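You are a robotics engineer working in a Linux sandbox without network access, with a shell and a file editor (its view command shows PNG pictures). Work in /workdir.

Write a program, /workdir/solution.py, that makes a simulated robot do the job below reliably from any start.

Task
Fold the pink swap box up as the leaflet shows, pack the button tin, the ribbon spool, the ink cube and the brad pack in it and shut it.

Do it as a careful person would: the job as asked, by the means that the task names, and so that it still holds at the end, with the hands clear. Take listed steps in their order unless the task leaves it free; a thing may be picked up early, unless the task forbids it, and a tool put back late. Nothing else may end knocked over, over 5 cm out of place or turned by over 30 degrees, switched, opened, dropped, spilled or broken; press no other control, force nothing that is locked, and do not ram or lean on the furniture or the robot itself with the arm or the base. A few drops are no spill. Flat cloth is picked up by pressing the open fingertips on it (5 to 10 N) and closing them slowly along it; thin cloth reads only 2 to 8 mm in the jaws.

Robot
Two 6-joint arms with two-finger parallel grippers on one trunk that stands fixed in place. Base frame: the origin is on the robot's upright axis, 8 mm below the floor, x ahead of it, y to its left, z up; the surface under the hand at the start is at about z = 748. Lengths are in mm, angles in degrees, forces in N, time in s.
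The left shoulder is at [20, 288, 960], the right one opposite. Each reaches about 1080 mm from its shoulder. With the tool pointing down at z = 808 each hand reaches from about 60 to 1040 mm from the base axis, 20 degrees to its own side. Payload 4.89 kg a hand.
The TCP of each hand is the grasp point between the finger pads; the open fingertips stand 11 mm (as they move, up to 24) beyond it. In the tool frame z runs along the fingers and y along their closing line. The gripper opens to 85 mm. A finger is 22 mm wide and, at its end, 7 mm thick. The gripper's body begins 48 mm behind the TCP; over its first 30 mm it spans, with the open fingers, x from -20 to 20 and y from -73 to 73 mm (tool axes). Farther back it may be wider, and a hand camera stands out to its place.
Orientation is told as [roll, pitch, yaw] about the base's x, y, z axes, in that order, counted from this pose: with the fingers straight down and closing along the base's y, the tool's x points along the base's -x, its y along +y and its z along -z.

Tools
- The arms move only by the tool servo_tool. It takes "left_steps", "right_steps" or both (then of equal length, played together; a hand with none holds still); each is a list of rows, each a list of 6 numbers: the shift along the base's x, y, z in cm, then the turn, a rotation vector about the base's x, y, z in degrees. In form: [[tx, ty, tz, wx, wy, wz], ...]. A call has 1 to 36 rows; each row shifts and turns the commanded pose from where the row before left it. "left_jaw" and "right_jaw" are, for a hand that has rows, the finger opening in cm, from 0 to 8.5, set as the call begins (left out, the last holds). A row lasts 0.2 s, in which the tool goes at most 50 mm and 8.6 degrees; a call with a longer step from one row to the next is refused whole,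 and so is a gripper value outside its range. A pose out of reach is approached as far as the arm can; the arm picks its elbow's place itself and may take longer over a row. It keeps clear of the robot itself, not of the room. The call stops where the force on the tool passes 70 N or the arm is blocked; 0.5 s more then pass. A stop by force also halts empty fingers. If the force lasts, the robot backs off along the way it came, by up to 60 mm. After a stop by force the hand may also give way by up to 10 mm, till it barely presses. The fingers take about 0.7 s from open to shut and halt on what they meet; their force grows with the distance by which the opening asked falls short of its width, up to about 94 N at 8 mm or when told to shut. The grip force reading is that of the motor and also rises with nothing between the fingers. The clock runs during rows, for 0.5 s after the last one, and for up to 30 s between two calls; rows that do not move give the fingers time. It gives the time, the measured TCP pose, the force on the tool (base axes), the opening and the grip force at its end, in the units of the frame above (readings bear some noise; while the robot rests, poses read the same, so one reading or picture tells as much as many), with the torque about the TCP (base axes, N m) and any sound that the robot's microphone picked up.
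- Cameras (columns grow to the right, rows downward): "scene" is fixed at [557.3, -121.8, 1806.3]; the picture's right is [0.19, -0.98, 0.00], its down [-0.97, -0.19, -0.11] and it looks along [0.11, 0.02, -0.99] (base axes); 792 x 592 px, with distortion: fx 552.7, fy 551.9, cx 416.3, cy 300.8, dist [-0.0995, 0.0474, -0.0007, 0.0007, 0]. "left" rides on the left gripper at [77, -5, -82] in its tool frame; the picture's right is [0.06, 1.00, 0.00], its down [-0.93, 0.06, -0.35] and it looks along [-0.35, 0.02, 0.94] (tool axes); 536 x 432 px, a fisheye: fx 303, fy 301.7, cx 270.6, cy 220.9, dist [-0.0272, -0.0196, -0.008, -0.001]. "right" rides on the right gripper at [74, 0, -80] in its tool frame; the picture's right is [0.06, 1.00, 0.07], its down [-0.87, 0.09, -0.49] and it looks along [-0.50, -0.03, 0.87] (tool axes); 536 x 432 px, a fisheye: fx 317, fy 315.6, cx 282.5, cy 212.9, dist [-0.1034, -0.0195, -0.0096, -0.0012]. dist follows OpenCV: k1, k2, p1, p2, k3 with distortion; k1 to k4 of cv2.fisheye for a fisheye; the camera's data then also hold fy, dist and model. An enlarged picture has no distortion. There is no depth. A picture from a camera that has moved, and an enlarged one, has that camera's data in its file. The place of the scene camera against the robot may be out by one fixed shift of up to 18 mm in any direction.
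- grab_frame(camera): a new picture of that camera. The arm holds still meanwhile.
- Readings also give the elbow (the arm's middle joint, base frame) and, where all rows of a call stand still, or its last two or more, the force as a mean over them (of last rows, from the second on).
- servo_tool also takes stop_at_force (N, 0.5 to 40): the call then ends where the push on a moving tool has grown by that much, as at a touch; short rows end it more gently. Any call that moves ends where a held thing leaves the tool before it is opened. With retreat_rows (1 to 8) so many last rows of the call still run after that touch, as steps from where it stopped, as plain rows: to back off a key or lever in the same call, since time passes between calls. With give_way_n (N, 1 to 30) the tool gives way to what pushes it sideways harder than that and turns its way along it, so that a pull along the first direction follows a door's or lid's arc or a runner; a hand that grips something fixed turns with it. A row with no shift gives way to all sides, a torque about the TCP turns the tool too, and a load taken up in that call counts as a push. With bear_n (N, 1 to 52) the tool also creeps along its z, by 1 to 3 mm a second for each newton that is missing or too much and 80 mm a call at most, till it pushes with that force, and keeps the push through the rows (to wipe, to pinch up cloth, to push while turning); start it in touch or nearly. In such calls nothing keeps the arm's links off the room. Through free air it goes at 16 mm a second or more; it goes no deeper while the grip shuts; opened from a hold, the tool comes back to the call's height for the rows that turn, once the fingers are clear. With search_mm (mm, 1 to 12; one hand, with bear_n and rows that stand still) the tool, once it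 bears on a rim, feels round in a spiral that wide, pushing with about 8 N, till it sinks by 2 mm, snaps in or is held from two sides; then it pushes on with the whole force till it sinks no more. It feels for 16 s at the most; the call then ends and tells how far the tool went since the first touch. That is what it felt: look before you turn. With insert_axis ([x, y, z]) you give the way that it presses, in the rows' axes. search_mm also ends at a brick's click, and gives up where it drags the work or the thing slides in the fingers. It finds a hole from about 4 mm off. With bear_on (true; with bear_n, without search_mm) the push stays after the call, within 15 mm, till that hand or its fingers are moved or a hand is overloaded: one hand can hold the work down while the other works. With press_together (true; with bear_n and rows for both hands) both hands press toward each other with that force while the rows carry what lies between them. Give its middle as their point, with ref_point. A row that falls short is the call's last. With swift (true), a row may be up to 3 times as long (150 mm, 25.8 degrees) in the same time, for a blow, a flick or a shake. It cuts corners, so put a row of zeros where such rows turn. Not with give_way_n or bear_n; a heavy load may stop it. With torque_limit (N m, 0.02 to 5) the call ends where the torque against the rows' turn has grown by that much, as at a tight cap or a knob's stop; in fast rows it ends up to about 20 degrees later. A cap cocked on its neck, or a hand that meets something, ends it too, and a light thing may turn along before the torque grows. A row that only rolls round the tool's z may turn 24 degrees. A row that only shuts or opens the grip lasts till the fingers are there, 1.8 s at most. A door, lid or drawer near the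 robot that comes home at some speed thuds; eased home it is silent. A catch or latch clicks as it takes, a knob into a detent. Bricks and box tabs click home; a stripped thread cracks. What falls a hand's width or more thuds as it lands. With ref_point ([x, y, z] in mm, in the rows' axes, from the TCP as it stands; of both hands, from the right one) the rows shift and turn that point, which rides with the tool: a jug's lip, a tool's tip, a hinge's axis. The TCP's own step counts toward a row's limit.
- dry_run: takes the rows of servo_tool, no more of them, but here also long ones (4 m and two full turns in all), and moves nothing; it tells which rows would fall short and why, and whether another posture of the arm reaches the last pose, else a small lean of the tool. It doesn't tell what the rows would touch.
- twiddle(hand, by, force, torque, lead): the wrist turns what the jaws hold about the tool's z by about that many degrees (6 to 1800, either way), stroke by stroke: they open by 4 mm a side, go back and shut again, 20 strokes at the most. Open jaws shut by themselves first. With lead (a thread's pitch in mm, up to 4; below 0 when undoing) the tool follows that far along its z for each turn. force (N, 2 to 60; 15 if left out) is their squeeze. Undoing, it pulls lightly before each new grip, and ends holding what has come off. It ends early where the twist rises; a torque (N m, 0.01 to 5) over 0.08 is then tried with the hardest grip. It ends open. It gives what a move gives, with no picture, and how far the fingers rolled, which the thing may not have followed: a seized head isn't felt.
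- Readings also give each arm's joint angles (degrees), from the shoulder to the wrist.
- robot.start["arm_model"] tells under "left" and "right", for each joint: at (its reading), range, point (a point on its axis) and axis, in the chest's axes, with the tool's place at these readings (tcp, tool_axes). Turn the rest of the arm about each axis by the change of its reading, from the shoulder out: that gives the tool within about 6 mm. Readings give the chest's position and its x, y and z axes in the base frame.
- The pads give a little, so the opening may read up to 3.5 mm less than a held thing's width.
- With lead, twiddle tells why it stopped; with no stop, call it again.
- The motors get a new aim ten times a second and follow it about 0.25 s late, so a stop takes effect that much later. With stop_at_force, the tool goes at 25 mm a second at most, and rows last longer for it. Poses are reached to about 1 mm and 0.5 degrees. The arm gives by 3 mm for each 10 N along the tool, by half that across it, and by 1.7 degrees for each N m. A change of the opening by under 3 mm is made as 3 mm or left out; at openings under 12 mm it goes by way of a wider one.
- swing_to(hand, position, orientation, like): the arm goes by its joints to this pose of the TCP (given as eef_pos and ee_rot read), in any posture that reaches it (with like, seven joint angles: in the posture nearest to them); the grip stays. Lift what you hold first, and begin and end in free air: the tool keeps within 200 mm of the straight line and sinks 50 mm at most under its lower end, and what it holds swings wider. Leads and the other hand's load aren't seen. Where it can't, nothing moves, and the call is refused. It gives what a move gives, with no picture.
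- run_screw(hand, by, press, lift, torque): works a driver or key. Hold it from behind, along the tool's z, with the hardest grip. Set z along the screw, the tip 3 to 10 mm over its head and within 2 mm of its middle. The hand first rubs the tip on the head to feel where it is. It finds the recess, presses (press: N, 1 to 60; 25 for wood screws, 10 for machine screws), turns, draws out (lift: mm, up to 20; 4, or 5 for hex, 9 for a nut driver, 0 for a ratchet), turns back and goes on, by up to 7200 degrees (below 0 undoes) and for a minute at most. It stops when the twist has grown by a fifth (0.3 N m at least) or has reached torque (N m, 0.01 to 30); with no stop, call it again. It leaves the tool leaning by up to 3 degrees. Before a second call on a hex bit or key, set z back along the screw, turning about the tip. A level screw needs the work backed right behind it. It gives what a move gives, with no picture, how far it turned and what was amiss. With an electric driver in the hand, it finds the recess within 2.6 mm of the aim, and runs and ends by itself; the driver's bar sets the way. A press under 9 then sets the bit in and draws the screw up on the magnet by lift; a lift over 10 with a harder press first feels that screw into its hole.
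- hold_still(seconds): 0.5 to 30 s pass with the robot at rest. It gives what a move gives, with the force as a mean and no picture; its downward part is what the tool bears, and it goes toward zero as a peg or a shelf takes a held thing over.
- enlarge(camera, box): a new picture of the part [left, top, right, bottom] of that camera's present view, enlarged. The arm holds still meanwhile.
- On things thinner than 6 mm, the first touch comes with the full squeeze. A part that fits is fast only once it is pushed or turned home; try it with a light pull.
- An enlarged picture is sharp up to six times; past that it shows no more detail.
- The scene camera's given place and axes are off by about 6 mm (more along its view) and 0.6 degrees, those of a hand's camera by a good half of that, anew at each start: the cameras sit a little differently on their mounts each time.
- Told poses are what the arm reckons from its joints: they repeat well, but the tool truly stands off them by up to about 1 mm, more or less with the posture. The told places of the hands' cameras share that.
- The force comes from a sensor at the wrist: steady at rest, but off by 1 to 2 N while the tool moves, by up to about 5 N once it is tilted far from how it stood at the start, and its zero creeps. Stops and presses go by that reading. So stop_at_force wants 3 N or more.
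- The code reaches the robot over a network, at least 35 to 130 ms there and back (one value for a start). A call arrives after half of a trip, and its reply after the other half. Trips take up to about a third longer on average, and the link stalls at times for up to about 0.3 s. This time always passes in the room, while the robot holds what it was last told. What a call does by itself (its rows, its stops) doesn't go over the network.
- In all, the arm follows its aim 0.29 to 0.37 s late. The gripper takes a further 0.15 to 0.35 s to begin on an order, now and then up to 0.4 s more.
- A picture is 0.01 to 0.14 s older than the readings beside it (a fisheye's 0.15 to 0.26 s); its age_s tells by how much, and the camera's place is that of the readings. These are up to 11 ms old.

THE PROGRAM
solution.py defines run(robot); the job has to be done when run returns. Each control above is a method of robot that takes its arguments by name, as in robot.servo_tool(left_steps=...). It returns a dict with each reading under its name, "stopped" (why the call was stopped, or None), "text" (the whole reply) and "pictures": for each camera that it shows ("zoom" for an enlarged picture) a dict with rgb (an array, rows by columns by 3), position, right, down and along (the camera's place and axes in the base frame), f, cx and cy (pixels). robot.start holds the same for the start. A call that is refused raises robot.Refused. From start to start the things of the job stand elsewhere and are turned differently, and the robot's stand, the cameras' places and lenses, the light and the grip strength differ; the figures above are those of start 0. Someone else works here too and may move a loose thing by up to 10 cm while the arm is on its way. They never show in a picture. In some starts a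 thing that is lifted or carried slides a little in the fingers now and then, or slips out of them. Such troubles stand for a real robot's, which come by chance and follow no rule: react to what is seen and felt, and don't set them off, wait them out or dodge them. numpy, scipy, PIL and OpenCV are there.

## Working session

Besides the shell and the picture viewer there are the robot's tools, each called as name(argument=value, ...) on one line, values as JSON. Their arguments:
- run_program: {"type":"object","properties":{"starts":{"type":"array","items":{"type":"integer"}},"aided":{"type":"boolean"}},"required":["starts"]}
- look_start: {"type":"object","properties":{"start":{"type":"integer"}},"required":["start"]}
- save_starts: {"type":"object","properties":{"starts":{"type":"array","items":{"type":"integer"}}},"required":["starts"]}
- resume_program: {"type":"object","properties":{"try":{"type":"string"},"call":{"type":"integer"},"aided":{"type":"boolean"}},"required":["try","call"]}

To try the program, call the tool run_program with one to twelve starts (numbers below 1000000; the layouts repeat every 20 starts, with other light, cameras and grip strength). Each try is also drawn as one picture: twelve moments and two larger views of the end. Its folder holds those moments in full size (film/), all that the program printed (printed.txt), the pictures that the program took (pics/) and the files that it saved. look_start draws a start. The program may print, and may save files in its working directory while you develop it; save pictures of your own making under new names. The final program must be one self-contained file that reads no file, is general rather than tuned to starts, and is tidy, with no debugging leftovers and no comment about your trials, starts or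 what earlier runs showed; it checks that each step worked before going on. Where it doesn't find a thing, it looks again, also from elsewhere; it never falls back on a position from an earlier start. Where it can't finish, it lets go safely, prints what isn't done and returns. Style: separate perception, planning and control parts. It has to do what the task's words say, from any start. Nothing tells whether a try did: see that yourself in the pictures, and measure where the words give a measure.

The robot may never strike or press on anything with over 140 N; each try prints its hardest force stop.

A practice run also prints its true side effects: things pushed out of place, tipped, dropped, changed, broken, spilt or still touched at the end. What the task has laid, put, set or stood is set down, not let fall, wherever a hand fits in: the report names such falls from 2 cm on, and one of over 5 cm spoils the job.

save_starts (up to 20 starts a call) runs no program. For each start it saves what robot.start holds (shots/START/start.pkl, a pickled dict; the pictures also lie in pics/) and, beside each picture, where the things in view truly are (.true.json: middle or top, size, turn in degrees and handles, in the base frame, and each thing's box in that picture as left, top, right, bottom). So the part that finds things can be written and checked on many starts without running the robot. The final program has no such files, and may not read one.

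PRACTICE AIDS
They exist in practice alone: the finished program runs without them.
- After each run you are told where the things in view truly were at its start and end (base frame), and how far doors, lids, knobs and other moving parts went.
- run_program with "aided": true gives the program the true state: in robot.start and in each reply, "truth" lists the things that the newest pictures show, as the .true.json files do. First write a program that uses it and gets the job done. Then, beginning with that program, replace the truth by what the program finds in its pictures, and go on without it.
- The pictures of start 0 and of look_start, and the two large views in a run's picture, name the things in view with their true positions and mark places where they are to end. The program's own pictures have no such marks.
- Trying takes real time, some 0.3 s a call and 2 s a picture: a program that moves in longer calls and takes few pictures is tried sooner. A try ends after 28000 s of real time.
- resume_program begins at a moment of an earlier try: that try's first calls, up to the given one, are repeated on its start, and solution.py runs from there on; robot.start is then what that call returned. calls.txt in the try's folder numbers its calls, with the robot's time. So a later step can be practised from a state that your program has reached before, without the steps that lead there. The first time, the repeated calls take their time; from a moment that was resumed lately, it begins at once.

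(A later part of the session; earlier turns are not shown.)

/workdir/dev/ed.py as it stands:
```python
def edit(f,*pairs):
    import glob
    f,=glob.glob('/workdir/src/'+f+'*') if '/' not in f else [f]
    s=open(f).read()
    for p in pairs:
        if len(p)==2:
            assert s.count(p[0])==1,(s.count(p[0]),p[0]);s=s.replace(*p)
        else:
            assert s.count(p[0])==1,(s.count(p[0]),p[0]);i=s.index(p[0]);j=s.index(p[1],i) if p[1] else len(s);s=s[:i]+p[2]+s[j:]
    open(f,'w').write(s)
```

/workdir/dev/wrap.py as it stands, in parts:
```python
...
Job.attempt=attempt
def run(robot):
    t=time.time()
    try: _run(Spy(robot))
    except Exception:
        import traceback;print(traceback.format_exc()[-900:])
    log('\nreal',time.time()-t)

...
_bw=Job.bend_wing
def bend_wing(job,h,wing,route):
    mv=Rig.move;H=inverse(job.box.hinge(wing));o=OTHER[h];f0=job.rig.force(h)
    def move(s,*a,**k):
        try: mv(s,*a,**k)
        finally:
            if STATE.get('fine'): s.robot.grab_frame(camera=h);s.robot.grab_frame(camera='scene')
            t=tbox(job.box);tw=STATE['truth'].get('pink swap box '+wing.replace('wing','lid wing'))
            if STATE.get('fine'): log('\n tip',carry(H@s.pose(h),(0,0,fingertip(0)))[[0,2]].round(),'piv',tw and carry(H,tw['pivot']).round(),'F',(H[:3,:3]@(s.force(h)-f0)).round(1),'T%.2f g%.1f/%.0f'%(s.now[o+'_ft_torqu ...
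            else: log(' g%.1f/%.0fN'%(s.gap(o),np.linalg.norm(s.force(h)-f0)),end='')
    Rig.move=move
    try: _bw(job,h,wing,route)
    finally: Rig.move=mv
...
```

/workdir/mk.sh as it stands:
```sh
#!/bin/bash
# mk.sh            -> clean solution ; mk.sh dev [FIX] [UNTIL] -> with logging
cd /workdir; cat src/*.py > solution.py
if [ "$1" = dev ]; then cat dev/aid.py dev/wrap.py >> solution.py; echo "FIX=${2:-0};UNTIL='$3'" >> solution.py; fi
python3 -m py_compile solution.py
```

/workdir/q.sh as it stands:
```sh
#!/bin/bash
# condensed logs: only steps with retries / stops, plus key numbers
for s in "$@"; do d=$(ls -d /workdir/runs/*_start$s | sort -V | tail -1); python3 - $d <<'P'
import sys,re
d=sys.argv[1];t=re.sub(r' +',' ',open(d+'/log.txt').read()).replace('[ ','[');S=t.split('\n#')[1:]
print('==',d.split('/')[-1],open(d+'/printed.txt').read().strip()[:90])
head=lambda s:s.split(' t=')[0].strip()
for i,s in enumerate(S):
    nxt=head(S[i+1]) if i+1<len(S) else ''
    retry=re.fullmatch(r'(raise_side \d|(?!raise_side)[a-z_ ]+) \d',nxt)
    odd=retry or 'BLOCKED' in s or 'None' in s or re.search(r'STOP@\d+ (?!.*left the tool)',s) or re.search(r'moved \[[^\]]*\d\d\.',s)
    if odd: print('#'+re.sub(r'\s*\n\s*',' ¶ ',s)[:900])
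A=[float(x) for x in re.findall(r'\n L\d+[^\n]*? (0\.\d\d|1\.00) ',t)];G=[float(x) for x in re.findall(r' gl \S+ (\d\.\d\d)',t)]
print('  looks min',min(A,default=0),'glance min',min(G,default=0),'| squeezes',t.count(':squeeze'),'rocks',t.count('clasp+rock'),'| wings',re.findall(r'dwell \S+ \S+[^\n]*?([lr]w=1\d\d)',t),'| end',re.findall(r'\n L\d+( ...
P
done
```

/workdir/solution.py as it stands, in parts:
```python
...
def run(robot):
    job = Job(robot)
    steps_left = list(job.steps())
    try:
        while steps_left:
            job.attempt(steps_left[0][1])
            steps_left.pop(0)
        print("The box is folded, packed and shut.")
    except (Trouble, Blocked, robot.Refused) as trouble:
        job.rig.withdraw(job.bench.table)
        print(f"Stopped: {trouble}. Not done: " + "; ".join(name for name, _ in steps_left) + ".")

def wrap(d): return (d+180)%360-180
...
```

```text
truly, at the end (base frame, mm): pink swap box middle [594.0, -76.0, 739.0], turned -110.0 degrees; button tin middle [628.0, -378.0, 753.0], turned -168.0 degrees; pink swap box inside top [595.0, -77.0, 740.0], turned -110.0 degrees; ribbon spool middle [592.0, -507.0, 754.0], turned 149.0 degrees; ink cube middle [546.0, -399.0, 753.0], turned -147.0 degrees; brad pack middle [689.0, -419.0, 752.0], turned 103.0 degrees; pink swap box lid flap middle [695.0, -113.0, 955.0], turned to 0.2 degrees (shut 90.0, open 0.0); pink swap box lid middle [695.0, -113.0, 858.0], turned to 32.2 degrees (shut 90.0, open 0.0); pink swap box left lid wing middle [706.0, -26.0, 861.0], turned to 94.1 degrees (shut 90.0, open 0.0); pink swap box right lid wing middle [659.0, -213.0, 861.0], turned to 0.0 degrees (shut 90.0, open 0.0); pink swap box back wall middle [683.0, -109.0, 760.0], turned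 to 57.9 degrees (shut 90.0, open 0.0); pink swap box left back ear middle [688.0, -43.0, 764.0], turned to 90.5 degrees (shut 90.0, open 0.0); pink swap box right back ear middle [647.0, -163.0, 764.0], turned to 88.0 degrees (shut 90.0, open 0.0); pink swap box right side middle [563.0, -162.0, 764.0], turned to 90.4 degrees (shut 90.0, open 0.0); pink swap box left side middle [625.0, 10.0, 764.0], turned to 90.0 degrees (shut 90.0, open 0.0); pink swap box wall top middle [520.0, -50.0, 789.0], turned to 93.1 degrees (shut 90.0, open 0.0)
truly, parts that move: pink swap box front wall turns from 90 (shut) to 0 (open) degrees: -0 at the start, -0 to 90.5 on the way, 89.4 at the end; pink swap box wall top turns from 90 (shut) to 0 (open) degrees: -0 at the start, -0 to 98.4 on the way, 93.1 at the end; pink swap box inner wall turns from 90 (shut) to 0 (open) degrees: -0 at the start, -0 to 117.8 on the way, 86 at the end; pink swap box right front ear turns from 90 (shut) to 0 (open) degrees: -0 at the start, -73.5 to 147.9 on the way, 89.6 at the end; pink swap box right side turns from 90 (shut) to 0 (open) degrees: 0 at the start, 0 to 159.3 on the way, 90.4 at the end; pink swap box left front ear turns from 90 (shut) to 0 (open) degrees: -0 at the start, -73.3 to 146.9 on the way, 89.6 at the end; pink swap box left side turns from 90 (shut) to 0 (open) degrees: 0 at the start, 0 to 159.3 on the way, 90 at the end; pink swap box back wall turns from 90 (shut) to 0 (open) degrees: -0 at the start, -0.4 to 87 on the way, 57.9 at the end
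t))
         ~~~~^^^^^^^^^^^^
  File "solution.py", line 2429, in run
    job.attempt(steps_left[0][1])
    ~~~~~~~~~~~^^^^^^^^^^^^^^^^^^
  File "solution.py", line 2542, in attempt
    return _attempt(s,st)
  File "solution.py", line 2049, in attempt
    if step(tries):
       ~~~~^^^^^^^
  File "solution.py", line 2540, in st
    try: return step(k)
                ~~~~^^^
  File "solution.py", line 2243, in shape_lid
    self.fold_wing(hand, wing)
    ~~~~~~~~~~~~~~^^^^^^^^^^^^
  File "solution.py", line 2292, in fold_wing
    if self.sweep_wing(OTHER[hand], wing, stage.route) > WING_SPRING / 2:
       ~~~~~~~~~~~~~~~^^^^^^^^^^^^^^^^^^^^^^^^^^^^^^^^
  File "solution.py", line 2505, in g
    try: r=f(s,*a,**k)
           ~^^^^^^^^^^
  File "solution.py", line 2316, in sweep_wing
    if twist > 15:
       ^^^^^^^^^^
TypeError: '>' not supported between instances of 'NoneType' and 'int'

start 421: the program ran to its end; ended at 455 s after 236 calls; force stops 0; side effects: swap lid is still touched; swap flap is still touched; picture: runs/115_start421/film.png
truly, at the start (base frame, mm): pink swap box middle [570.0, 82.0, 737.0], turned 7.0 degrees; button tin middle [551.0, -240.0, 751.0], turned -163.0 degrees; pink swap box inside top [570.0, 84.0, 738.0], turned 7.0 degrees; ribbon spool middle [431.0, -270.0, 751.0], turned -162.0 degrees; ink cube middle [487.0, -202.0, 751.0], turned -45.0 degrees; brad pack middle [519.0, -313.0, 751.0], turned 20.0 degrees; pink swap box right side middle [686.0, 97.0, 737.0], turned to 0.0 degrees (shut 90.0, open 0.0); pink swap box back wall middle [557.0, 188.0, 737.0], turned to -0.0 degrees (shut 90.0, open 0.0); pink swap box right back ear middle [673.0, 202.0, 737.0], turned to 0.0 degrees (shut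 90.0, open 0.0); pink swap box front wall middle [583.0, -24.0, 737.0], turned to -0.0 degrees (shut 90.0, open 0.0); pink swap box right front ear middle [699.0, -10.0, 737.0], turned to -0.0 degrees (shut 90.0, open 0.0); supplies board middle [508.0, -251.0, 738.0], turned 156.0 degrees; pink swap box left side middle [454.0, 68.0, 737.0], turned to 0.0 degrees (shut 90.0, open 0.0); pink swap box wall top middle [586.0, -52.0, 737.0], turned to -0.0 degrees (shut 90.0, open 0.0); pink swap box lid middle [545.0, 289.0, 737.0], turned to 0.0 degrees (shut 90.0, open 0.0); pink swap box right lid wing middle [650.0, 305.0, 737.0], turned to 0.0 degrees (shut 90.0, open 0.0)
truly, at the end (base frame, mm): pink swap box middle [573.0, 88.0, 737.0], turned 22.0 degrees; button tin middle [551.0, -240.0, 751.0], turned -163.0 degrees; pink swap box inside top [572.0, 89.0, 738.0], turned 22.0 degrees; ribbon spool middle [431.0, -270.0, 751.0], turned -162.0 degrees; ink cube middle [487.0, -202.0, 751.0], turned -45.0 degrees; brad pack middle [519.0, -313.0, 751.0], turned 20.0 degrees; pink swap box lid flap middle [535.0, 181.0, 957.0], turned to -0.0 degrees (shut 90.0, open 0.0); pink swap box lid middle [535.0, 181.0, 860.0], turned to 22.9 degrees (shut 90.0, open 0.0); pink swap box left lid wing middle [463.0, 132.0, 863.0], turned to 96.0 degrees (shut 90.0, open 0.0); pink swap box right lid wing middle [634.0, 221.0, 863.0], turned to 0.0 degrees (shut 90.0, open 0.0); pink swap box back wall middle [539.0, 172.0, 760.0], turned to 67.2 degrees (shut 90.0, open 0.0); pink swap box left back ear middle [485.0, 137.0, 762.0], turned to 89.3 degrees (shut 90.0, open 0.0); pink swap box right back ear middle [602.0, 185.0, 762.0], turned to 88.3 degrees (shut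 90.0, open 0.0); pink swap box left side middle [488.0, 53.0, 762.0], turned to 90.5 degrees (shut 90.0, open 0.0); pink swap box right side middle [658.0, 122.0, 762.0], turned to 90.1 degrees (shut 90.0, open 0.0); pink swap box wall top middle [602.0, 15.0, 787.0], turned to 94.7 degrees (shut 90.0, open 0.0)
truly, parts that move: pink swap box right side turns from 90 (shut) to 0 (open) degrees: 0 at the start, 0 to 158.4 on the way, 90.1 at the end; pink swap box back wall turns from 90 (shut) to 0 (open) degrees: -0 at the start, -0.2 to 84 on the way, 67.2 at the end; pink swap box right back ear turns from 90 (shut) to 0 (open) degrees: 0 at the start, -70.5 to 148.9 on the way, 88.3 at the end; pink swap box front wall turns from 90 (shut) to 0 (open) degrees: -0 at the start, -0 to 90.5 on the way, 89.5 at the end; pink swap box right front ear turns from 90 (shut) to 0 (open) degrees: -0 at the start, -70.5 to 148.2 on the way, 89.6 at the end; pink swap box left side turns from 90 (shut) to 0 (open) degrees: 0 at the start, 0 to 159.1 on the way, 90.5 at the end; pink swap box wall top turns from 90 (shut) to 0 (open) degrees: -0 at the start, -0 to 98.2 on the way, 94.7 at the end; pink swap box lid turns from 90 (shut) to 0 (open) degrees: 0 at the start, 0 to 26.1 on the way, 22.9 at the end
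t))
         ~~~~^^^^^^^^^^^^
  File "solution.py", line 2429, in run
    job.attempt(steps_left[0][1])
    ~~~~~~~~~~~^^^^^^^^^^^^^^^^^^
  File "solution.py", line 2542, in attempt
    return _attempt(s,st)
  File "solution.py", line 2049, in attempt
    if step(tries):
       ~~~~^^^^^^^
  File "solution.py", line 2540, in st
    try: return step(k)
                ~~~~^^^
  File "solution.py", line 2243, in shape_lid
    self.fold_wing(hand, wing)
    ~~~~~~~~~~~~~~^^^^^^^^^^^^
  File "solution.py", line 2292, in fold_wing
    if self.sweep_wing(OTHER[hand], wing, stage.route) > WING_SPRING / 2:
       ~~~~~~~~~~~~~~~^^^^^^^^^^^^^^^^^^^^^^^^^^^^^^^^
  File "solution.py", line 2505, in g
    try: r=f(s,*a,**k)
           ~^^^^^^^^^^
  File "solution.py", line 2316, in sweep_wing
    if twist > 15:
       ^^^^^^^^^^
TypeError: '>' not supported between instances of 'NoneType' and 'int'

start 427: the program ran to its end; ended at 461 s after 245 calls; force stops 0; side effects: swap lid is still touched; swap flap is still touched; picture: runs/115_start427/film.png
truly, at the start (base frame, mm): pink swap box middle [679.0, -21.0, 731.0], turned -33.0 degrees; button tin middle [634.0, -370.0, 745.0], turned -161.0 degrees; pink swap box inside top [680.0, -19.0, 733.0], turned -33.0 degrees; ribbon spool middle [752.0, -381.0, 745.0], turned -21.0 degrees; ink cube middle [744.0, -321.0, 745.0], turned -60.0 degrees; brad pack middle [690.0, -459.0, 745.0], turned -147.0 degrees; pink swap box left side middle [582.0, 43.0, 731.0], turned to 0.0 degrees (shut 90.0, open 0.0); pink swap box left front ear middle [523.0, -47.0, 731.0], turned to -0.0 degrees (shut 90.0, open 0.0); pink swap box left back ear middle [640.0, 132.0, 731.0], turned to 0.0 degrees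 (shut 90.0, open 0.0); pink swap box front wall middle [621.0, -110.0, 731.0], turned to -0.0 degrees (shut 90.0, open 0.0); pink swap box wall top middle [605.0, -134.0, 731.0], turned to -0.0 degrees (shut 90.0, open 0.0); pink swap box back wall middle [738.0, 69.0, 731.0], turned to -0.0 degrees (shut 90.0, open 0.0); pink swap box inner wall middle [590.0, -157.0, 731.0], turned to -0.0 degrees (shut 90.0, open 0.0); pink swap box left lid wing middle [707.0, 214.0, 731.0], turned to 0.0 degrees (shut 90.0, open 0.0); supplies board middle [716.0, -378.0, 733.0], turned 118.0 degrees; pink swap box right side middle [777.0, -85.0, 731.0], turned to 0.0 degrees (shut 90.0, open 0.0)
truly, at the end (base frame, mm): pink swap box middle [691.0, -24.0, 732.0], turned 8.0 degrees; button tin middle [634.0, -370.0, 745.0], turned -161.0 degrees; pink swap box inside top [691.0, -22.0, 733.0], turned 8.0 degrees; ribbon spool middle [752.0, -381.0, 745.0], turned -21.0 degrees; ink cube middle [744.0, -321.0, 745.0], turned -60.0 degrees; brad pack middle [690.0, -459.0, 745.0], turned -147.0 degrees; pink swap box lid flap middle [677.0, 77.0, 952.0], turned to 0.5 degrees (shut 90.0, open 0.0); pink swap box lid middle [677.0, 76.0, 855.0], turned to 20.8 degrees (shut 90.0, open 0.0); pink swap box left lid wing middle [596.0, 45.0, 858.0], turned to 97.8 degrees (shut 90.0, open 0.0); pink swap box right lid wing middle [782.0, 91.0, 858.0], turned to 0.0 degrees (shut 90.0, open 0.0); pink swap box back wall middle [678.0, 66.0, 755.0], turned to 68.6 degrees (shut 90.0, open 0.0); pink swap box right back ear middle [743.0, 64.0, 756.0], turned to 88.3 degrees (shut 90.0, open 0.0); pink swap box left back ear middle [617.0, 45.0, 757.0], turned to 89.5 degrees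 (shut 90.0, open 0.0); pink swap box right side middle [782.0, -11.0, 757.0], turned to 90.0 degrees (shut 90.0, open 0.0); pink swap box left side middle [601.0, -37.0, 757.0], turned to 90.0 degrees (shut 90.0, open 0.0); pink swap box wall top middle [703.0, -101.0, 782.0], turned to 87.1 degrees (shut 90.0, open 0.0)
truly, parts that move: pink swap box left side turns from 90 (shut) to 0 (open) degrees: 0 at the start, 0 to 159.6 on the way, 90 at the end; pink swap box left front ear turns from 90 (shut) to 0 (open) degrees: -0 at the start, -74.4 to 147 on the way, 89.6 at the end; pink swap box left back ear turns from 90 (shut) to 0 (open) degrees: 0 at the start, -74.4 to 154 on the way, 89.5 at the end; pink swap box front wall turns from 90 (shut) to 0 (open) degrees: -0 at the start, -0 to 90.5 on the way, 89.4 at the end; pink swap box wall top turns from 90 (shut) to 0 (open) degrees: -0 at the start, -0 to 98.1 on the way, 87.1 at the end; pink swap box back wall turns from 90 (shut) to 0 (open) degrees: -0 at the start, -0.2 to 86.8 on the way, 68.6 at the end; pink swap box inner wall turns from 90 (shut) to 0 (open) degrees: -0 at the start, -0 to 116 on the way, 92 at the end; pink swap box left lid wing turns from 90 (shut) to 0 (open) degrees: 0 at the start, 0 to 167.3 on the way, 97.8 at the end
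t))
         ~~~~^^^^^^^^^^^^
  File "solution.py", line 2429, in run
    job.attempt(steps_left[0][1])
    ~~~~~~~~~~~^^^^^^^^^^^^^^^^^^
  File "solution.py", line 2542, in attempt
    return _attempt(s,st)
  File "solution.py", line 2049, in attempt
    if step(tries):
       ~~~~^^^^^^^
  File "solution.py", line 2540, in st
    try: return step(k)
                ~~~~^^^
  File "solution.py", line 2243, in shape_lid
    self.fold_wing(hand, wing)
    ~~~~~~~~~~~~~~^^^^^^^^^^^^
  File "solution.py", line 2292, in fold_wing
    if self.sweep_wing(OTHER[hand], wing, stage.route) > WING_SPRING / 2:
       ~~~~~~~~~~~~~~~^^^^^^^^^^^^^^^^^^^^^^^^^^^^^^^^
  File "solution.py", line 2505, in g
    try: r=f(s,*a,**k)
           ~^^^^^^^^^^
  File "solution.py", line 2316, in sweep_wing
    if twist > 15:
       ^^^^^^^^^^
TypeError: '>' not supported between instances of 'NoneType' and 'int'
```

```bash
cd /workdir && ./q.sh 410 411 412 413 414 415 416 417 418 419 421 427
```

```text
== 115_start410 t))
         ~~~~^^^^^^^^^^^^
  File "solution.py", line 2429, in run
    job.attempt(step
  looks min 0.89 glance min 0.75 | squeezes 1 rocks 0 | wings [] | end  moved [5. 3. -0.] 0.89 bw=69 l=21 f=-1 lw=-3
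== 115_start411 t))
         ~~~~^^^^^^^^^^^^
  File "solution.py", line 2429, in run
    job.attempt(step
# get_ready t=0 c0 press r 17N I1 bra [388.8 -366.1] I2 ink [473. -343.2] I3 rib None I4 rib None I5 but [452.8 -419.1] I6 rib None I7 rib None I8 rib None I9 rib [414.8 -315.1] ¶ L10 0.95 ¶ 
  looks min 0.88 glance min 0.7 | squeezes 1 rocks 0 | wings [] | end  0.88 bw=62 l=27 rw=3
== 115_start412 t))
         ~~~~^^^^^^^^^^^^
  File "solution.py", line 2429, in run
    job.attempt(step
  looks min 0.95 glance min 0.85 | squeezes 1 rocks 0 | wings [] | end  0.96 bw=54 l=36 f=2 lw=3
== 115_start413 t))
         ~~~~^^^^^^^^^^^^
  File "solution.py", line 2429, in run
    job.attempt(step
# raise_front t=271 c142 room [45. -30.] gl 1.4 0.78 l: [1 0 0] ¶ L14 0.95 ls=90 ¶ gl 0.6 0.65 stage 30 press l 35N brace [0 -1 -2] feel 0.0mm -0.7N feel -4.0mm 6.3N dwell 34N 2N r: [0 0 0] ¶ L15 0.96 fw=2 wt=4 ¶ 
  looks min 0.92 glance min 0.55 | squeezes 1 rocks 0 | wings [] | end  0.94 bw=64 l=26 lw=-1
== 115_start414 t))
         ~~~~^^^^^^^^^^^^
  File "solution.py", line 2429, in run
    job.attempt(step
  looks min 0.89 glance min 0.78 | squeezes 1 rocks 0 | wings [] | end  moved [4. 3. -0.] 0.89 bw=68 l=22 f=-0 rw=-2
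== 115_start415 t))
         ~~~~^^^^^^^^^^^^
  File "solution.py", line 2429, in run
    job.attempt(step
# get_ready t=0 c0 press l 15N I1 bra [646.4 -364. ] I2 ink [599.4 -257.5] I3 rib None I4 rib None I5 but [698.4 -286. ] I6 rib None I7 rib None I8 rib None I9 rib [558.4 -368. ] ¶ L10 0.96 ¶ 
  looks min 0.91 glance min 0.92 | squeezes 1 rocks 0 | wings [] | end  0.91 bw=54 l=36 f=0 lw=6
== 115_start416 t))
         ~~~~^^^^^^^^^^^^
  File "solution.py", line 2429, in run
    job.attempt(step
  looks min 0.92 glance min 0.65 | squeezes 1 rocks 0 | wings [] | end  0.92 bw=61 l=28 f=1 rw=-3
== 115_start417 t))
         ~~~~^^^^^^^^^^^^
  File "solution.py", line 2429, in run
    job.attempt(step
  looks min 0.88 glance min 0.65 | squeezes 1 rocks 0 | wings [] | end  0.90 bw=58 l=33 f=0
== 115_start418 t))
         ~~~~^^^^^^^^^^^^
  File "solution.py", line 2429, in run
    job.attempt(step
  looks min 0.86 glance min 0.86 | squeezes 2 rocks 0 | wings [] | end  0.86 bw=62 l=28 f=-1
== 115_start419 t))
         ~~~~^^^^^^^^^^^^
  File "solution.py", line 2429, in run
    job.attempt(step
  looks min 0.84 glance min 0.71 | squeezes 1 rocks 0 | wings [] | end  0.84 bw=56 l=35 f=8 lw=-1
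== 115_start421 t))
         ~~~~^^^^^^^^^^^^
  File "solution.py", line 2429, in run
    job.attempt(step
  looks min 0.91 glance min 0.84 | squeezes 1 rocks 0 | wings [] | end  0.91 bw=63 l=27 f=0 lw=2
== 115_start427 t))
         ~~~~^^^^^^^^^^^^
  File "solution.py", line 2429, in run
    job.attempt(step
  looks min 0.81 glance min 0.77 | squeezes 1 rocks 0 | wings [] | end  0.81 bw=70 l=20
```

```bash
cd /workdir && python3 - <<'E'
exec(open('dev/ed.py').read())
edit('/workdir/dev/wrap.py',("    try: _bw(job,h,wing,route)","    try: return _bw(job,h,wing,route)"))
edit('60',('''def run(robot):
''','''def run(robot):
    """Do the steps in their order; whatever stops them, let go and tell what is left undone."""
'''),("    except (Trouble, Blocked, robot.Refused) as trouble:","    except Exception as trouble:"))
E
sed -i "s/t.count('clasp+rock')/t.count(':rock')/" q.sh
./mk.sh && cp solution.py dev/solution_116.py && rm -rf dev/src_116 && cp -r src dev/src_116; awk 'length>110' solution.py; grep -n -i 'truth\|pickle\|open(\|LOG\b' solution.py; tail -14 solution.py; grep -n -A11 'def bend_wing' solution.py | tail -3; python3 -m pyflakes solution.py 2>&1 | head
```

```text
427:    logs = np.log(rgb + 6)
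736:    dx, dy = np.gradient(blur(np.log(rgb + 6), 1.0 / cell), cell, axis=(0, 1))
789:    looks = np.dstack([chroma(rgb), 0.15 * np.log(rgb[..., 1] + 6)])
794:    table = np.append(chroma(wood), 0.15 * np.log(wood[1] + 6))
841:    slope = np.gradient(np.log(blur(view.sample(view.rgb, grid), 2.0) + 6), axis=(0, 1))


def run(robot):
    """Do the steps in their order; whatever stops them, let go and tell what is left undone."""
    job = Job(robot)
    steps_left = list(job.steps())
    try:
        while steps_left:
            job.attempt(steps_left[0][1])
            steps_left.pop(0)
        print("The box is folded, packed and shut.")
    except Exception as trouble:
        job.rig.withdraw(job.bench.table)
        print(f"Stopped: {trouble}. Not done: " + "; ".join(name for name, _ in steps_left) + ".")
2330-        return twist
2331-
2332-    def fold_flap(self, hand):
python3.13: No module named pyflakes
```

run_program(starts=[430,431,432,433,434,435,436,437,438,439])

```text
start 430: the program ran to its end; ended at 791 s after 455 calls; force stops 0; side effects: none; picture: runs/116_start430/film.png
truly, at the start (base frame, mm): pink swap box middle [596.0, -17.0, 732.0], turned -74.0 degrees; button tin middle [644.0, -278.0, 745.0], turned 26.0 degrees; pink swap box inside top [598.0, -17.0, 733.0], turned -74.0 degrees; ribbon spool middle [657.0, -419.0, 746.0], turned -134.0 degrees; ink cube middle [597.0, -359.0, 745.0], turned 159.0 degrees; brad pack middle [688.0, -353.0, 745.0], turned -136.0 degrees; pink swap box left side middle [564.0, 95.0, 732.0], turned to 0.0 degrees (shut 90.0, open 0.0); pink swap box left back ear middle [666.0, 124.0, 732.0], turned to 0.0 degrees (shut 90.0, open 0.0); pink swap box back wall middle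 [699.0, 12.0, 732.0], turned to -0.0 degrees (shut 90.0, open 0.0); supplies board middle [644.0, -362.0, 733.0], turned -135.0 degrees; pink swap box left front ear middle [461.0, 65.0, 732.0], turned to -0.0 degrees (shut 90.0, open 0.0); pink swap box left lid wing middle [770.0, 143.0, 732.0], turned to 0.0 degrees (shut 90.0, open 0.0); pink swap box front wall middle [493.0, -47.0, 732.0], turned to -0.0 degrees (shut 90.0, open 0.0); pink swap box lid middle [796.0, 40.0, 732.0], turned to 0.0 degrees (shut 90.0, open 0.0); pink swap box right side middle [628.0, -130.0, 732.0], turned to 0.0 degrees (shut 90.0, open 0.0); pink swap box wall top middle [466.0, -54.0, 732.0], turned to -0.0 degrees (shut 90.0, open 0.0)
truly, at the end (base frame, mm): pink swap box middle [541.0, -10.0, 732.0], turned -118.0 degrees; button tin middle [532.0, 28.0, 742.0], turned 28.0 degrees; pink swap box inside top [543.0, -11.0, 733.0], turned -118.0 degrees; ribbon spool middle [589.0, -2.0, 744.0], turned 168.0 degrees; ink cube middle [498.0, -28.0, 743.0], turned 152.0 degrees; brad pack middle [557.0, -60.0, 743.0], turned 151.0 degrees; pink swap box wall top middle [472.0, 27.0, 782.0], turned to 91.9 degrees (shut 90.0, open 0.0); pink swap box right side middle [498.0, -91.0, 757.0], turned to 90.0 degrees (shut 90.0, open 0.0); pink swap box right lid wing middle [505.0, -87.0, 760.0], turned to 95.4 degrees (shut 90.0, open 0.0); pink swap box front wall middle [469.0, 29.0, 757.0], turned to 89.4 degrees (shut 90.0, open 0.0); pink swap box inner wall middle [475.0, 25.0, 757.0], turned to 87.3 degrees (shut 90.0, open 0.0); pink swap box lid flap middle [479.0, 23.0, 755.0], turned to 85.2 degrees (shut 90.0, open 0.0); pink swap box right back ear middle [581.0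, -103.0, 757.0], turned to 89.5 degrees (shut 90.0, open 0.0); pink swap box lid middle [548.0, -13.0, 779.0], turned to 94.6 degrees (shut 90.0, open 0.0); pink swap box left side middle [584.0, 71.0, 757.0], turned to 90.2 degrees (shut 90.0, open 0.0); pink swap box left lid wing middle [585.0, 63.0, 760.0], turned to 94.9 degrees (shut 90.0, open 0.0)
truly, parts that move: pink swap box left side turns from 90 (shut) to 0 (open) degrees: 0 at the start, 0 to 159.6 on the way, 90.2 at the end; pink swap box left back ear turns from 90 (shut) to 0 (open) degrees: 0 at the start, -74.5 to 151.7 on the way, 89.5 at the end; pink swap box back wall turns from 90 (shut) to 0 (open) degrees: -0 at the start, -0.2 to 90.5 on the way, 87.6 at the end; pink swap box left front ear turns from 90 (shut) to 0 (open) degrees: -0 at the start, -74.6 to 148.1 on the way, 89.6 at the end; pink swap box left lid wing turns from 90 (shut) to 0 (open) degrees: 0 at the start, 0 to 163.5 on the way, 94.9 at the end; pink swap box front wall turns from 90 (shut) to 0 (open) degrees: -0 at the start, -0 to 90.5 on the way, 89.4 at the end; pink swap box lid turns from 90 (shut) to 0 (open) degrees: 0 at the start, -0.1 to 94.6 on the way, 94.6 at the end; pink swap box right side turns from 90 (shut) to 0 (open) degrees: 0 at the start, 0 to 159.4 on the way, 90 at the end
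The box is folded, packed and shut.

start 431: the program ran to its end; ended at 708 s after 412 calls; force stops 0; side effects: none; picture: runs/116_start431/film.png
truly, at the start (base frame, mm): pink swap box middle [519.0, -1.0, 741.0], turned -144.0 degrees; button tin middle [454.0, -421.0, 756.0], turned 32.0 degrees; pink swap box inside top [520.0, -3.0, 743.0], turned -144.0 degrees; ribbon spool middle [414.0, -314.0, 757.0], turned -10.0 degrees; ink cube middle [474.0, -344.0, 756.0], turned 52.0 degrees; brad pack middle [390.0, -367.0, 755.0], turned -16.0 degrees; supplies board middle [432.0, -366.0, 743.0], turned 52.0 degrees; pink swap box right lid wing middle [556.0, -235.0, 741.0], turned to 0.0 degrees (shut 90.0, open 0.0); pink swap box back wall middle [581.0, -88.0, 741.0], turned to -0.0 degrees (shut 90.0, open 0.0); pink swap box left back ear middle [675.0, -20.0, 741.0], turned to 0.0 degrees (shut 90.0, open 0.0); pink swap box left side middle [614.0, 67.0, 741.0], turned to 0.0 degrees (shut 90.0, open 0.0); pink swap box right back ear middle [486.0, -155.0, 741.0], turned to 0.0 degrees (shut 90.0, open 0.0); pink swap box right side middle [424.0, -69.0, 741.0], turned to 0.0 degrees (shut 90.0, open 0.0); pink swap box lid middle [640.0, -171.0, 741.0], turned to 0.0 degrees (shut 90.0, open 0.0); pink swap box front wall middle [457.0, 86.0, 741.0], turned to -0.0 degrees (shut 90.0, open 0.0); pink swap box lid flap middle [697.0, -249.0, 741.0], turned to 0.0 degrees (shut 90.0, open 0.0)
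truly, at the end (base frame, mm): pink swap box middle [523.0, -3.0, 741.0], turned -114.0 degrees; button tin middle [513.0, 35.0, 752.0], turned 38.0 degrees; pink swap box inside top [525.0, -4.0, 743.0], turned -114.0 degrees; ribbon spool middle [572.0, 8.0, 753.0], turned 55.0 degrees; ink cube middle [484.0, -24.0, 752.0], turned 66.0 degrees; brad pack middle [544.0, -51.0, 752.0], turned -24.0 degrees; pink swap box wall top middle [451.0, 28.0, 791.0], turned to 94.0 degrees (shut 90.0, open 0.0); pink swap box right lid wing middle [493.0, -83.0, 770.0], turned to 96.0 degrees (shut 90.0, open 0.0); pink swap box right side middle [487.0, -87.0, 766.0], turned to 91.4 degrees (shut 90.0, open 0.0); pink swap box front wall middle [448.0, 30.0, 766.0], turned to 89.5 degrees (shut 90.0, open 0.0); pink swap box inner wall middle [455.0, 27.0, 766.0], turned to 85.2 degrees (shut 90.0, open 0.0); pink swap box right front ear middle [427.0, -28.0, 766.0], turned to 89.6 degrees (shut 90.0, open 0.0); pink swap box lid flap middle [459.0, 25.0, 766.0], turned to 85.7 degrees (shut 90.0, open 0.0); pink swap box left lid wing middle [561.0, 73.0, 770.0], turned to 95.9 degrees (shut 90.0, open 0.0); pink swap box lid middle [530.0, -6.0, 789.0], turned to 94.0 degrees (shut 90.0, open 0.0); pink swap box left side middle [560.0, 80.0, 766.0], turned to 90.1 degrees (shut 90.0, open 0.0)
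truly, parts that move: pink swap box right lid wing turns from 90 (shut) to 0 (open) degrees: 0 at the start, 0 to 164.6 on the way, 96 at the end; pink swap box back wall turns from 90 (shut) to 0 (open) degrees: -0 at the start, -0.2 to 90.5 on the way, 87.6 at the end; pink swap box left back ear turns from 90 (shut) to 0 (open) degrees: 0 at the start, -71.7 to 149.6 on the way, 89.5 at the end; pink swap box left side turns from 90 (shut) to 0 (open) degrees: 0 at the start, 0 to 158.8 on the way, 90.1 at the end; pink swap box right back ear turns from 90 (shut) to 0 (open) degrees: 0 at the start, -73 to 151.4 on the way, 89.5 at the end; pink swap box right side turns from 90 (shut) to 0 (open) degrees: 0 at the start, 0 to 159.2 on the way, 91.4 at the end; pink swap box lid turns from 90 (shut) to 0 (open) degrees: 0 at the start, -0.1 to 94 on the way, 94 at the end; pink swap box front wall turns from 90 (shut) to 0 (open) degrees: -0 at the start, -0 to 90.5 on the way, 89.5 at the end
The box is folded, packed and shut.

start 432: the program ran to its end; ended at 773 s after 442 calls; force stops 0; side effects: none; picture: runs/116_start432/film.png
truly, at the start (base frame, mm): pink swap box middle [610.0, -37.0, 743.0], turned -87.0 degrees; button tin middle [682.0, -399.0, 756.0], turned -26.0 degrees; pink swap box inside top [612.0, -37.0, 744.0], turned -87.0 degrees; ribbon spool middle [803.0, -363.0, 757.0], turned 121.0 degrees; ink cube middle [704.0, -343.0, 757.0], turned -49.0 degrees; brad pack middle [735.0, -432.0, 756.0], turned -123.0 degrees; pink swap box left side middle [604.0, 80.0, 743.0], turned to 0.0 degrees (shut 90.0, open 0.0); pink swap box left back ear middle [710.0, 86.0, 743.0], turned to 0.0 degrees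 (shut 90.0, open 0.0); pink swap box back wall middle [717.0, -31.0, 743.0], turned to -0.0 degrees (shut 90.0, open 0.0); pink swap box left front ear middle [496.0, 73.0, 743.0], turned to -0.0 degrees (shut 90.0, open 0.0); pink swap box left lid wing middle [815.0, 82.0, 743.0], turned to 0.0 degrees (shut 90.0, open 0.0); pink swap box front wall middle [504.0, -43.0, 743.0], turned to -0.0 degrees (shut 90.0, open 0.0); pink swap box lid middle [818.0, -25.0, 743.0], turned to 0.0 degrees (shut 90.0, open 0.0); pink swap box wall top middle [475.0, -44.0, 743.0], turned to -0.0 degrees (shut 90.0, open 0.0); pink swap box right side middle [617.0, -153.0, 743.0], turned to 0.0 degrees (shut 90.0, open 0.0); pink swap box inner wall middle [448.0, -46.0, 743.0], turned to -0.0 degrees (shut 90.0, open 0.0)
truly, at the end (base frame, mm): pink swap box middle [594.0, -136.0, 743.0], turned 152.0 degrees; button tin middle [632.0, -126.0, 753.0], turned -54.0 degrees; pink swap box inside top [594.0, -137.0, 744.0], turned 152.0 degrees; ribbon spool middle [603.0, -186.0, 755.0], turned 123.0 degrees; ink cube middle [575.0, -98.0, 754.0], turned -28.0 degrees; brad pack middle [543.0, -154.0, 753.0], turned -118.0 degrees; pink swap box right back ear middle [502.0, -176.0, 768.0], turned to 89.5 degrees (shut 90.0, open 0.0); pink swap box back wall middle [556.0, -209.0, 768.0], turned to 87.7 degrees (shut 90.0, open 0.0); pink swap box wall top middle [631.0, -66.0, 793.0], turned to 93.2 degrees (shut 90.0, open 0.0); pink swap box right side middle [513.0, -93.0, 768.0], turned to 90.1 degrees (shut 90.0, open 0.0); pink swap box right lid wing middle [517.0, -101.0, 770.0], turned to 97.6 degrees (shut 90.0, open 0.0); pink swap box lid middle [591.0, -142.0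, 790.0], turned to 94.8 degrees (shut 90.0, open 0.0); pink swap box front wall middle [632.0, -63.0, 768.0], turned to 89.4 degrees (shut 90.0, open 0.0); pink swap box left back ear middle [614.0, -235.0, 768.0], turned to 89.5 degrees (shut 90.0, open 0.0); pink swap box inner wall middle [629.0, -70.0, 768.0], turned to 86.0 degrees (shut 90.0, open 0.0); pink swap box lid flap middle [627.0, -74.0, 766.0], turned to 84.9 degrees (shut 90.0, open 0.0)
truly, parts that move: pink swap box left side turns from 90 (shut) to 0 (open) degrees: 0 at the start, 0 to 159.8 on the way, 90.2 at the end; pink swap box left back ear turns from 90 (shut) to 0 (open) degrees: 0 at the start, -75 to 151.1 on the way, 89.5 at the end; pink swap box back wall turns from 90 (shut) to 0 (open) degrees: -0 at the start, -0.5 to 90.4 on the way, 87.7 at the end; pink swap box left front ear turns from 90 (shut) to 0 (open) degrees: -0 at the start, -75.1 to 147.5 on the way, 89.6 at the end; pink swap box left lid wing turns from 90 (shut) to 0 (open) degrees: 0 at the start, 0 to 164.9 on the way, 96.1 at the end; pink swap box front wall turns from 90 (shut) to 0 (open) degrees: -0 at the start, -0 to 90.5 on the way, 89.4 at the end; pink swap box lid turns from 90 (shut) to 0 (open) degrees: 0 at the start, 0 to 94.8 on the way, 94.8 at the end; pink swap box wall top turns from 90 (shut) to 0 (open) degrees: -0 at the start, -0.5 to 98 on the way, 93.2 at the end
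The box is folded, packed and shut.

start 433: the program ran to its end; ended at 830 s after 481 calls; force stops 0; side effects: none; picture: runs/116_start433/film.png
truly, at the start (base frame, mm): pink swap box middle [486.0, 154.0, 751.0], turned -81.0 degrees; button tin middle [634.0, -194.0, 765.0], turned 137.0 degrees; pink swap box inside top [488.0, 154.0, 753.0], turned -81.0 degrees; ribbon spool middle [616.0, -89.0, 766.0], turned 23.0 degrees; ink cube middle [666.0, -134.0, 765.0], turned 141.0 degrees; brad pack middle [576.0, -155.0, 765.0], turned -14.0 degrees; supplies board middle [628.0, -142.0, 753.0], turned 38.0 degrees; pink swap box back wall middle [592.0, 171.0, 751.0], turned to -0.0 degrees (shut 90.0, open 0.0); pink swap box left side middle [468.0, 269.0, 751.0], turned to 0.0 degrees (shut 90.0, open 0.0); pink swap box left back ear middle [573.0, 286.0, 751.0], turned to 0.0 degrees (shut 90.0, open 0.0); pink swap box right side middle [504.0, 39.0, 751.0], turned to 0.0 degrees (shut 90.0, open 0.0); pink swap box right back ear middle [609.0, 55.0, 751.0], turned to 0.0 degrees (shut 90.0, open 0.0); pink swap box front wall middle [381.0, 137.0, 751.0], turned to -0.0 degrees (shut 90.0, open 0.0); pink swap box lid middle [692.0, 186.0, 751.0], turned to 0.0 degrees (shut 90.0, open 0.0); pink swap box left front ear middle [362.0, 252.0, 751.0], turned to -0.0 degrees (shut 90.0, open 0.0); pink swap box wall top middle [353.0, 133.0, 751.0], turned to -0.0 degrees (shut 90.0, open 0.0)
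truly, at the end (base frame, mm): pink swap box middle [541.0, 134.0, 751.0], turned -67.0 degrees; button tin middle [506.0, 151.0, 762.0], turned 159.0 degrees; pink swap box inside top [542.0, 134.0, 753.0], turned -67.0 degrees; ribbon spool middle [563.0, 175.0, 763.0], turned 16.0 degrees; ink cube middle [528.0, 90.0, 762.0], turned 113.0 degrees; brad pack middle [586.0, 115.0, 762.0], turned 22.0 degrees; pink swap box wall top middle [469.0, 103.0, 801.0], turned to 91.3 degrees (shut 90.0, open 0.0); pink swap box right front ear middle [493.0, 47.0, 775.0], turned to 89.6 degrees (shut 90.0, open 0.0); pink swap box left side middle [505.0, 218.0, 776.0], turned to 90.1 degrees (shut 90.0, open 0.0); pink swap box left lid wing middle [512.0, 213.0, 779.0], turned to 97.4 degrees (shut 90.0, open 0.0); pink swap box front wall middle [465.0, 102.0, 776.0], turned to 89.4 degrees (shut 90.0, open 0.0); pink swap box inner wall middle [472.0, 105.0, 776.0], turned to 87.9 degrees (shut 90.0, open 0.0); pink swap box lid flap middle [476.0, 107.0, 774.0], turned to 85.1 degrees (shut 90.0, open 0.0); pink swap box right side middle [576.0, 50.0, 776.0], turned to 91.4 degrees (shut 90.0, open 0.0); pink swap box right lid wing middle [578.0, 57.0, 779.0], turned to 94.5 degrees (shut 90.0, open 0.0); pink swap box lid middle [547.0, 136.0, 798.0], turned to 94.6 degrees (shut 90.0, open 0.0)
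truly, parts that move: pink swap box back wall turns from 90 (shut) to 0 (open) degrees: -0 at the start, -0.6 to 90.5 on the way, 87.6 at the end; pink swap box left side turns from 90 (shut) to 0 (open) degrees: 0 at the start, 0 to 159.9 on the way, 90.1 at the end; pink swap box left back ear turns from 90 (shut) to 0 (open) degrees: 0 at the start, -75.2 to 149.7 on the way, 89.5 at the end; pink swap box right side turns from 90 (shut) to 0 (open) degrees: 0 at the start, 0 to 158.9 on the way, 91.4 at the end; pink swap box right back ear turns from 90 (shut) to 0 (open) degrees: 0 at the start, -72 to 152.2 on the way, 89.5 at the end; pink swap box front wall turns from 90 (shut) to 0 (open) degrees: -0 at the start, -0 to 90.5 on the way, 89.4 at the end; pink swap box lid turns from 90 (shut) to 0 (open) degrees: 0 at the start, 0 to 94.6 on the way, 94.6 at the end; pink swap box left front ear turns from 90 (shut) to 0 (open) degrees: -0 at the start, -75.3 to 152.9 on the way, 89.6 at the end
The box is folded, packed and shut.

start 434: the program ran to its end; ended at 812 s after 467 calls; force stops 0; side effects: none; picture: runs/116_start434/film.png
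truly, at the start (base frame, mm): pink swap box middle [503.0, -179.0, 750.0], turned -55.0 degrees; button tin middle [374.0, -430.0, 765.0], turned 73.0 degrees; pink swap box inside top [505.0, -178.0, 752.0], turned -55.0 degrees; ribbon spool middle [415.0, -574.0, 765.0], turned -76.0 degrees; ink cube middle [342.0, -563.0, 765.0], turned 160.0 degrees; brad pack middle [440.0, -466.0, 764.0], turned 127.0 degrees; pink swap box left back ear middle [525.0, -23.0, 750.0], turned to 0.0 degrees (shut 90.0, open 0.0); supplies board middle [405.0, -509.0, 752.0], turned -108.0 degrees; pink swap box left lid wing middle [617.0, 28.0, 750.0], turned to 0.0 degrees (shut 90.0, open 0.0); pink swap box back wall middle [591.0, -118.0, 750.0], turned to -0.0 degrees (shut 90.0, open 0.0); pink swap box lid middle [675.0, -61.0, 750.0], turned to 0.0 degrees (shut 90.0, open 0.0); pink swap box left side middle [437.0, -83.0, 750.0], turned to 0.0 degrees (shut 90.0, open 0.0); pink swap box lid flap middle [755.0, -6.0, 750.0], turned to 0.0 degrees (shut 90.0, open 0.0); pink swap box right back ear middle [657.0, -215.0, 750.0], turned to 0.0 degrees (shut 90.0, open 0.0); pink swap box right lid wing middle [738.0, -147.0, 750.0], turned to 0.0 degrees (shut 90.0, open 0.0); pink swap box left front ear middle [349.0, -144.0, 750.0], turned to -0.0 degrees (shut 90.0, open 0.0)
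truly, at the end (base frame, mm): pink swap box middle [552.0, -163.0, 750.0], turned -162.0 degrees; button tin middle [572.0, -130.0, 762.0], turned 62.0 degrees; pink swap box inside top [552.0, -165.0, 752.0], turned -162.0 degrees; ribbon spool middle [595.0, -188.0, 762.0], turned -84.0 degrees; ink cube middle [510.0, -145.0, 762.0], turned 108.0 degrees; brad pack middle [530.0, -208.0, 761.0], turned 108.0 degrees; pink swap box wall top middle [528.0, -88.0, 800.0], turned to 90.5 degrees (shut 90.0, open 0.0); pink swap box front wall middle [527.0, -85.0, 776.0], turned to 89.4 degrees (shut 90.0, open 0.0); pink swap box right lid wing middle [472.0, -193.0, 778.0], turned to 95.0 degrees (shut 90.0, open 0.0); pink swap box right back ear middle [516.0, -257.0, 775.0], turned to 89.5 degrees (shut 90.0, open 0.0); pink swap box right side middle [465.0, -191.0, 776.0], turned to 90.5 degrees (shut 90.0, open 0.0); pink swap box inner wall middle [529.0, -92.0, 776.0], turned to 88.7 degrees (shut 90.0, open 0.0); pink swap box lid flap middle [531.0, -96.0, 773.0], turned to 85.0 degrees (shut 90.0, open 0.0); pink swap box lid middle [554.0, -170.0, 797.0], turned to 94.7 degrees (shut 90.0, open 0.0); pink swap box back wall middle [577.0, -242.0, 776.0], turned to 87.6 degrees (shut 90.0, open 0.0); pink swap box left lid wing middle [634.0, -142.0, 778.0], turned to 96.1 degrees (shut 90.0, open 0.0)
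truly, parts that move: pink swap box left back ear turns from 90 (shut) to 0 (open) degrees: 0 at the start, -74.3 to 152.1 on the way, 89.5 at the end; pink swap box left lid wing turns from 90 (shut) to 0 (open) degrees: 0 at the start, 0 to 164.9 on the way, 96.1 at the end; pink swap box back wall turns from 90 (shut) to 0 (open) degrees: -0 at the start, -0.2 to 90.5 on the way, 87.6 at the end; pink swap box lid turns from 90 (shut) to 0 (open) degrees: 0 at the start, 0 to 94.7 on the way, 94.7 at the end; pink swap box left side turns from 90 (shut) to 0 (open) degrees: 0 at the start, 0 to 159.6 on the way, 90 at the end; pink swap box lid flap turns from 90 (shut) to 0 (open) degrees: 0 at the start, -0.8 to 118.4 on the way, 85 at the end; pink swap box right back ear turns from 90 (shut) to 0 (open) degrees: 0 at the start, -74.2 to 149.8 on the way, 89.5 at the end; pink swap box right lid wing turns from 90 (shut) to 0 (open) degrees: 0 at the start, 0 to 163.1 on the way, 95 at the end
The box is folded, packed and shut.

start 435: the program ran to its end; ended at 778 s after 432 calls; force stops 0; side effects: none; picture: runs/116_start435/film.png
truly, at the start (base frame, mm): pink swap box middle [671.0, 24.0, 739.0], turned 20.0 degrees; button tin middle [696.0, -286.0, 753.0], turned 78.0 degrees; pink swap box inside top [670.0, 26.0, 740.0], turned 20.0 degrees; ribbon spool middle [559.0, -368.0, 753.0], turned 149.0 degrees; ink cube middle [594.0, -253.0, 753.0], turned -5.0 degrees; brad pack middle [646.0, -361.0, 752.0], turned -37.0 degrees; pink swap box left back ear middle [526.0, 85.0, 739.0], turned to 0.0 degrees (shut 90.0, open 0.0); pink swap box left side middle [561.0, -15.0, 739.0], turned to 0.0 degrees (shut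 90.0, open 0.0); pink swap box back wall middle [635.0, 125.0, 739.0], turned to -0.0 degrees (shut 90.0, open 0.0); supplies board middle [628.0, -326.0, 740.0], turned 166.0 degrees; pink swap box left lid wing middle [500.0, 188.0, 739.0], turned to 0.0 degrees (shut 90.0, open 0.0); pink swap box left front ear middle [597.0, -116.0, 739.0], turned to -0.0 degrees (shut 90.0, open 0.0); pink swap box lid middle [601.0, 220.0, 739.0], turned to 0.0 degrees (shut 90.0, open 0.0); pink swap box front wall middle [707.0, -76.0, 739.0], turned to -0.0 degrees (shut 90.0, open 0.0); pink swap box wall top middle [716.0, -103.0, 739.0], turned to -0.0 degrees (shut 90.0, open 0.0); pink swap box right back ear middle [745.0, 163.0, 739.0], turned to 0.0 degrees (shut 90.0, open 0.0)
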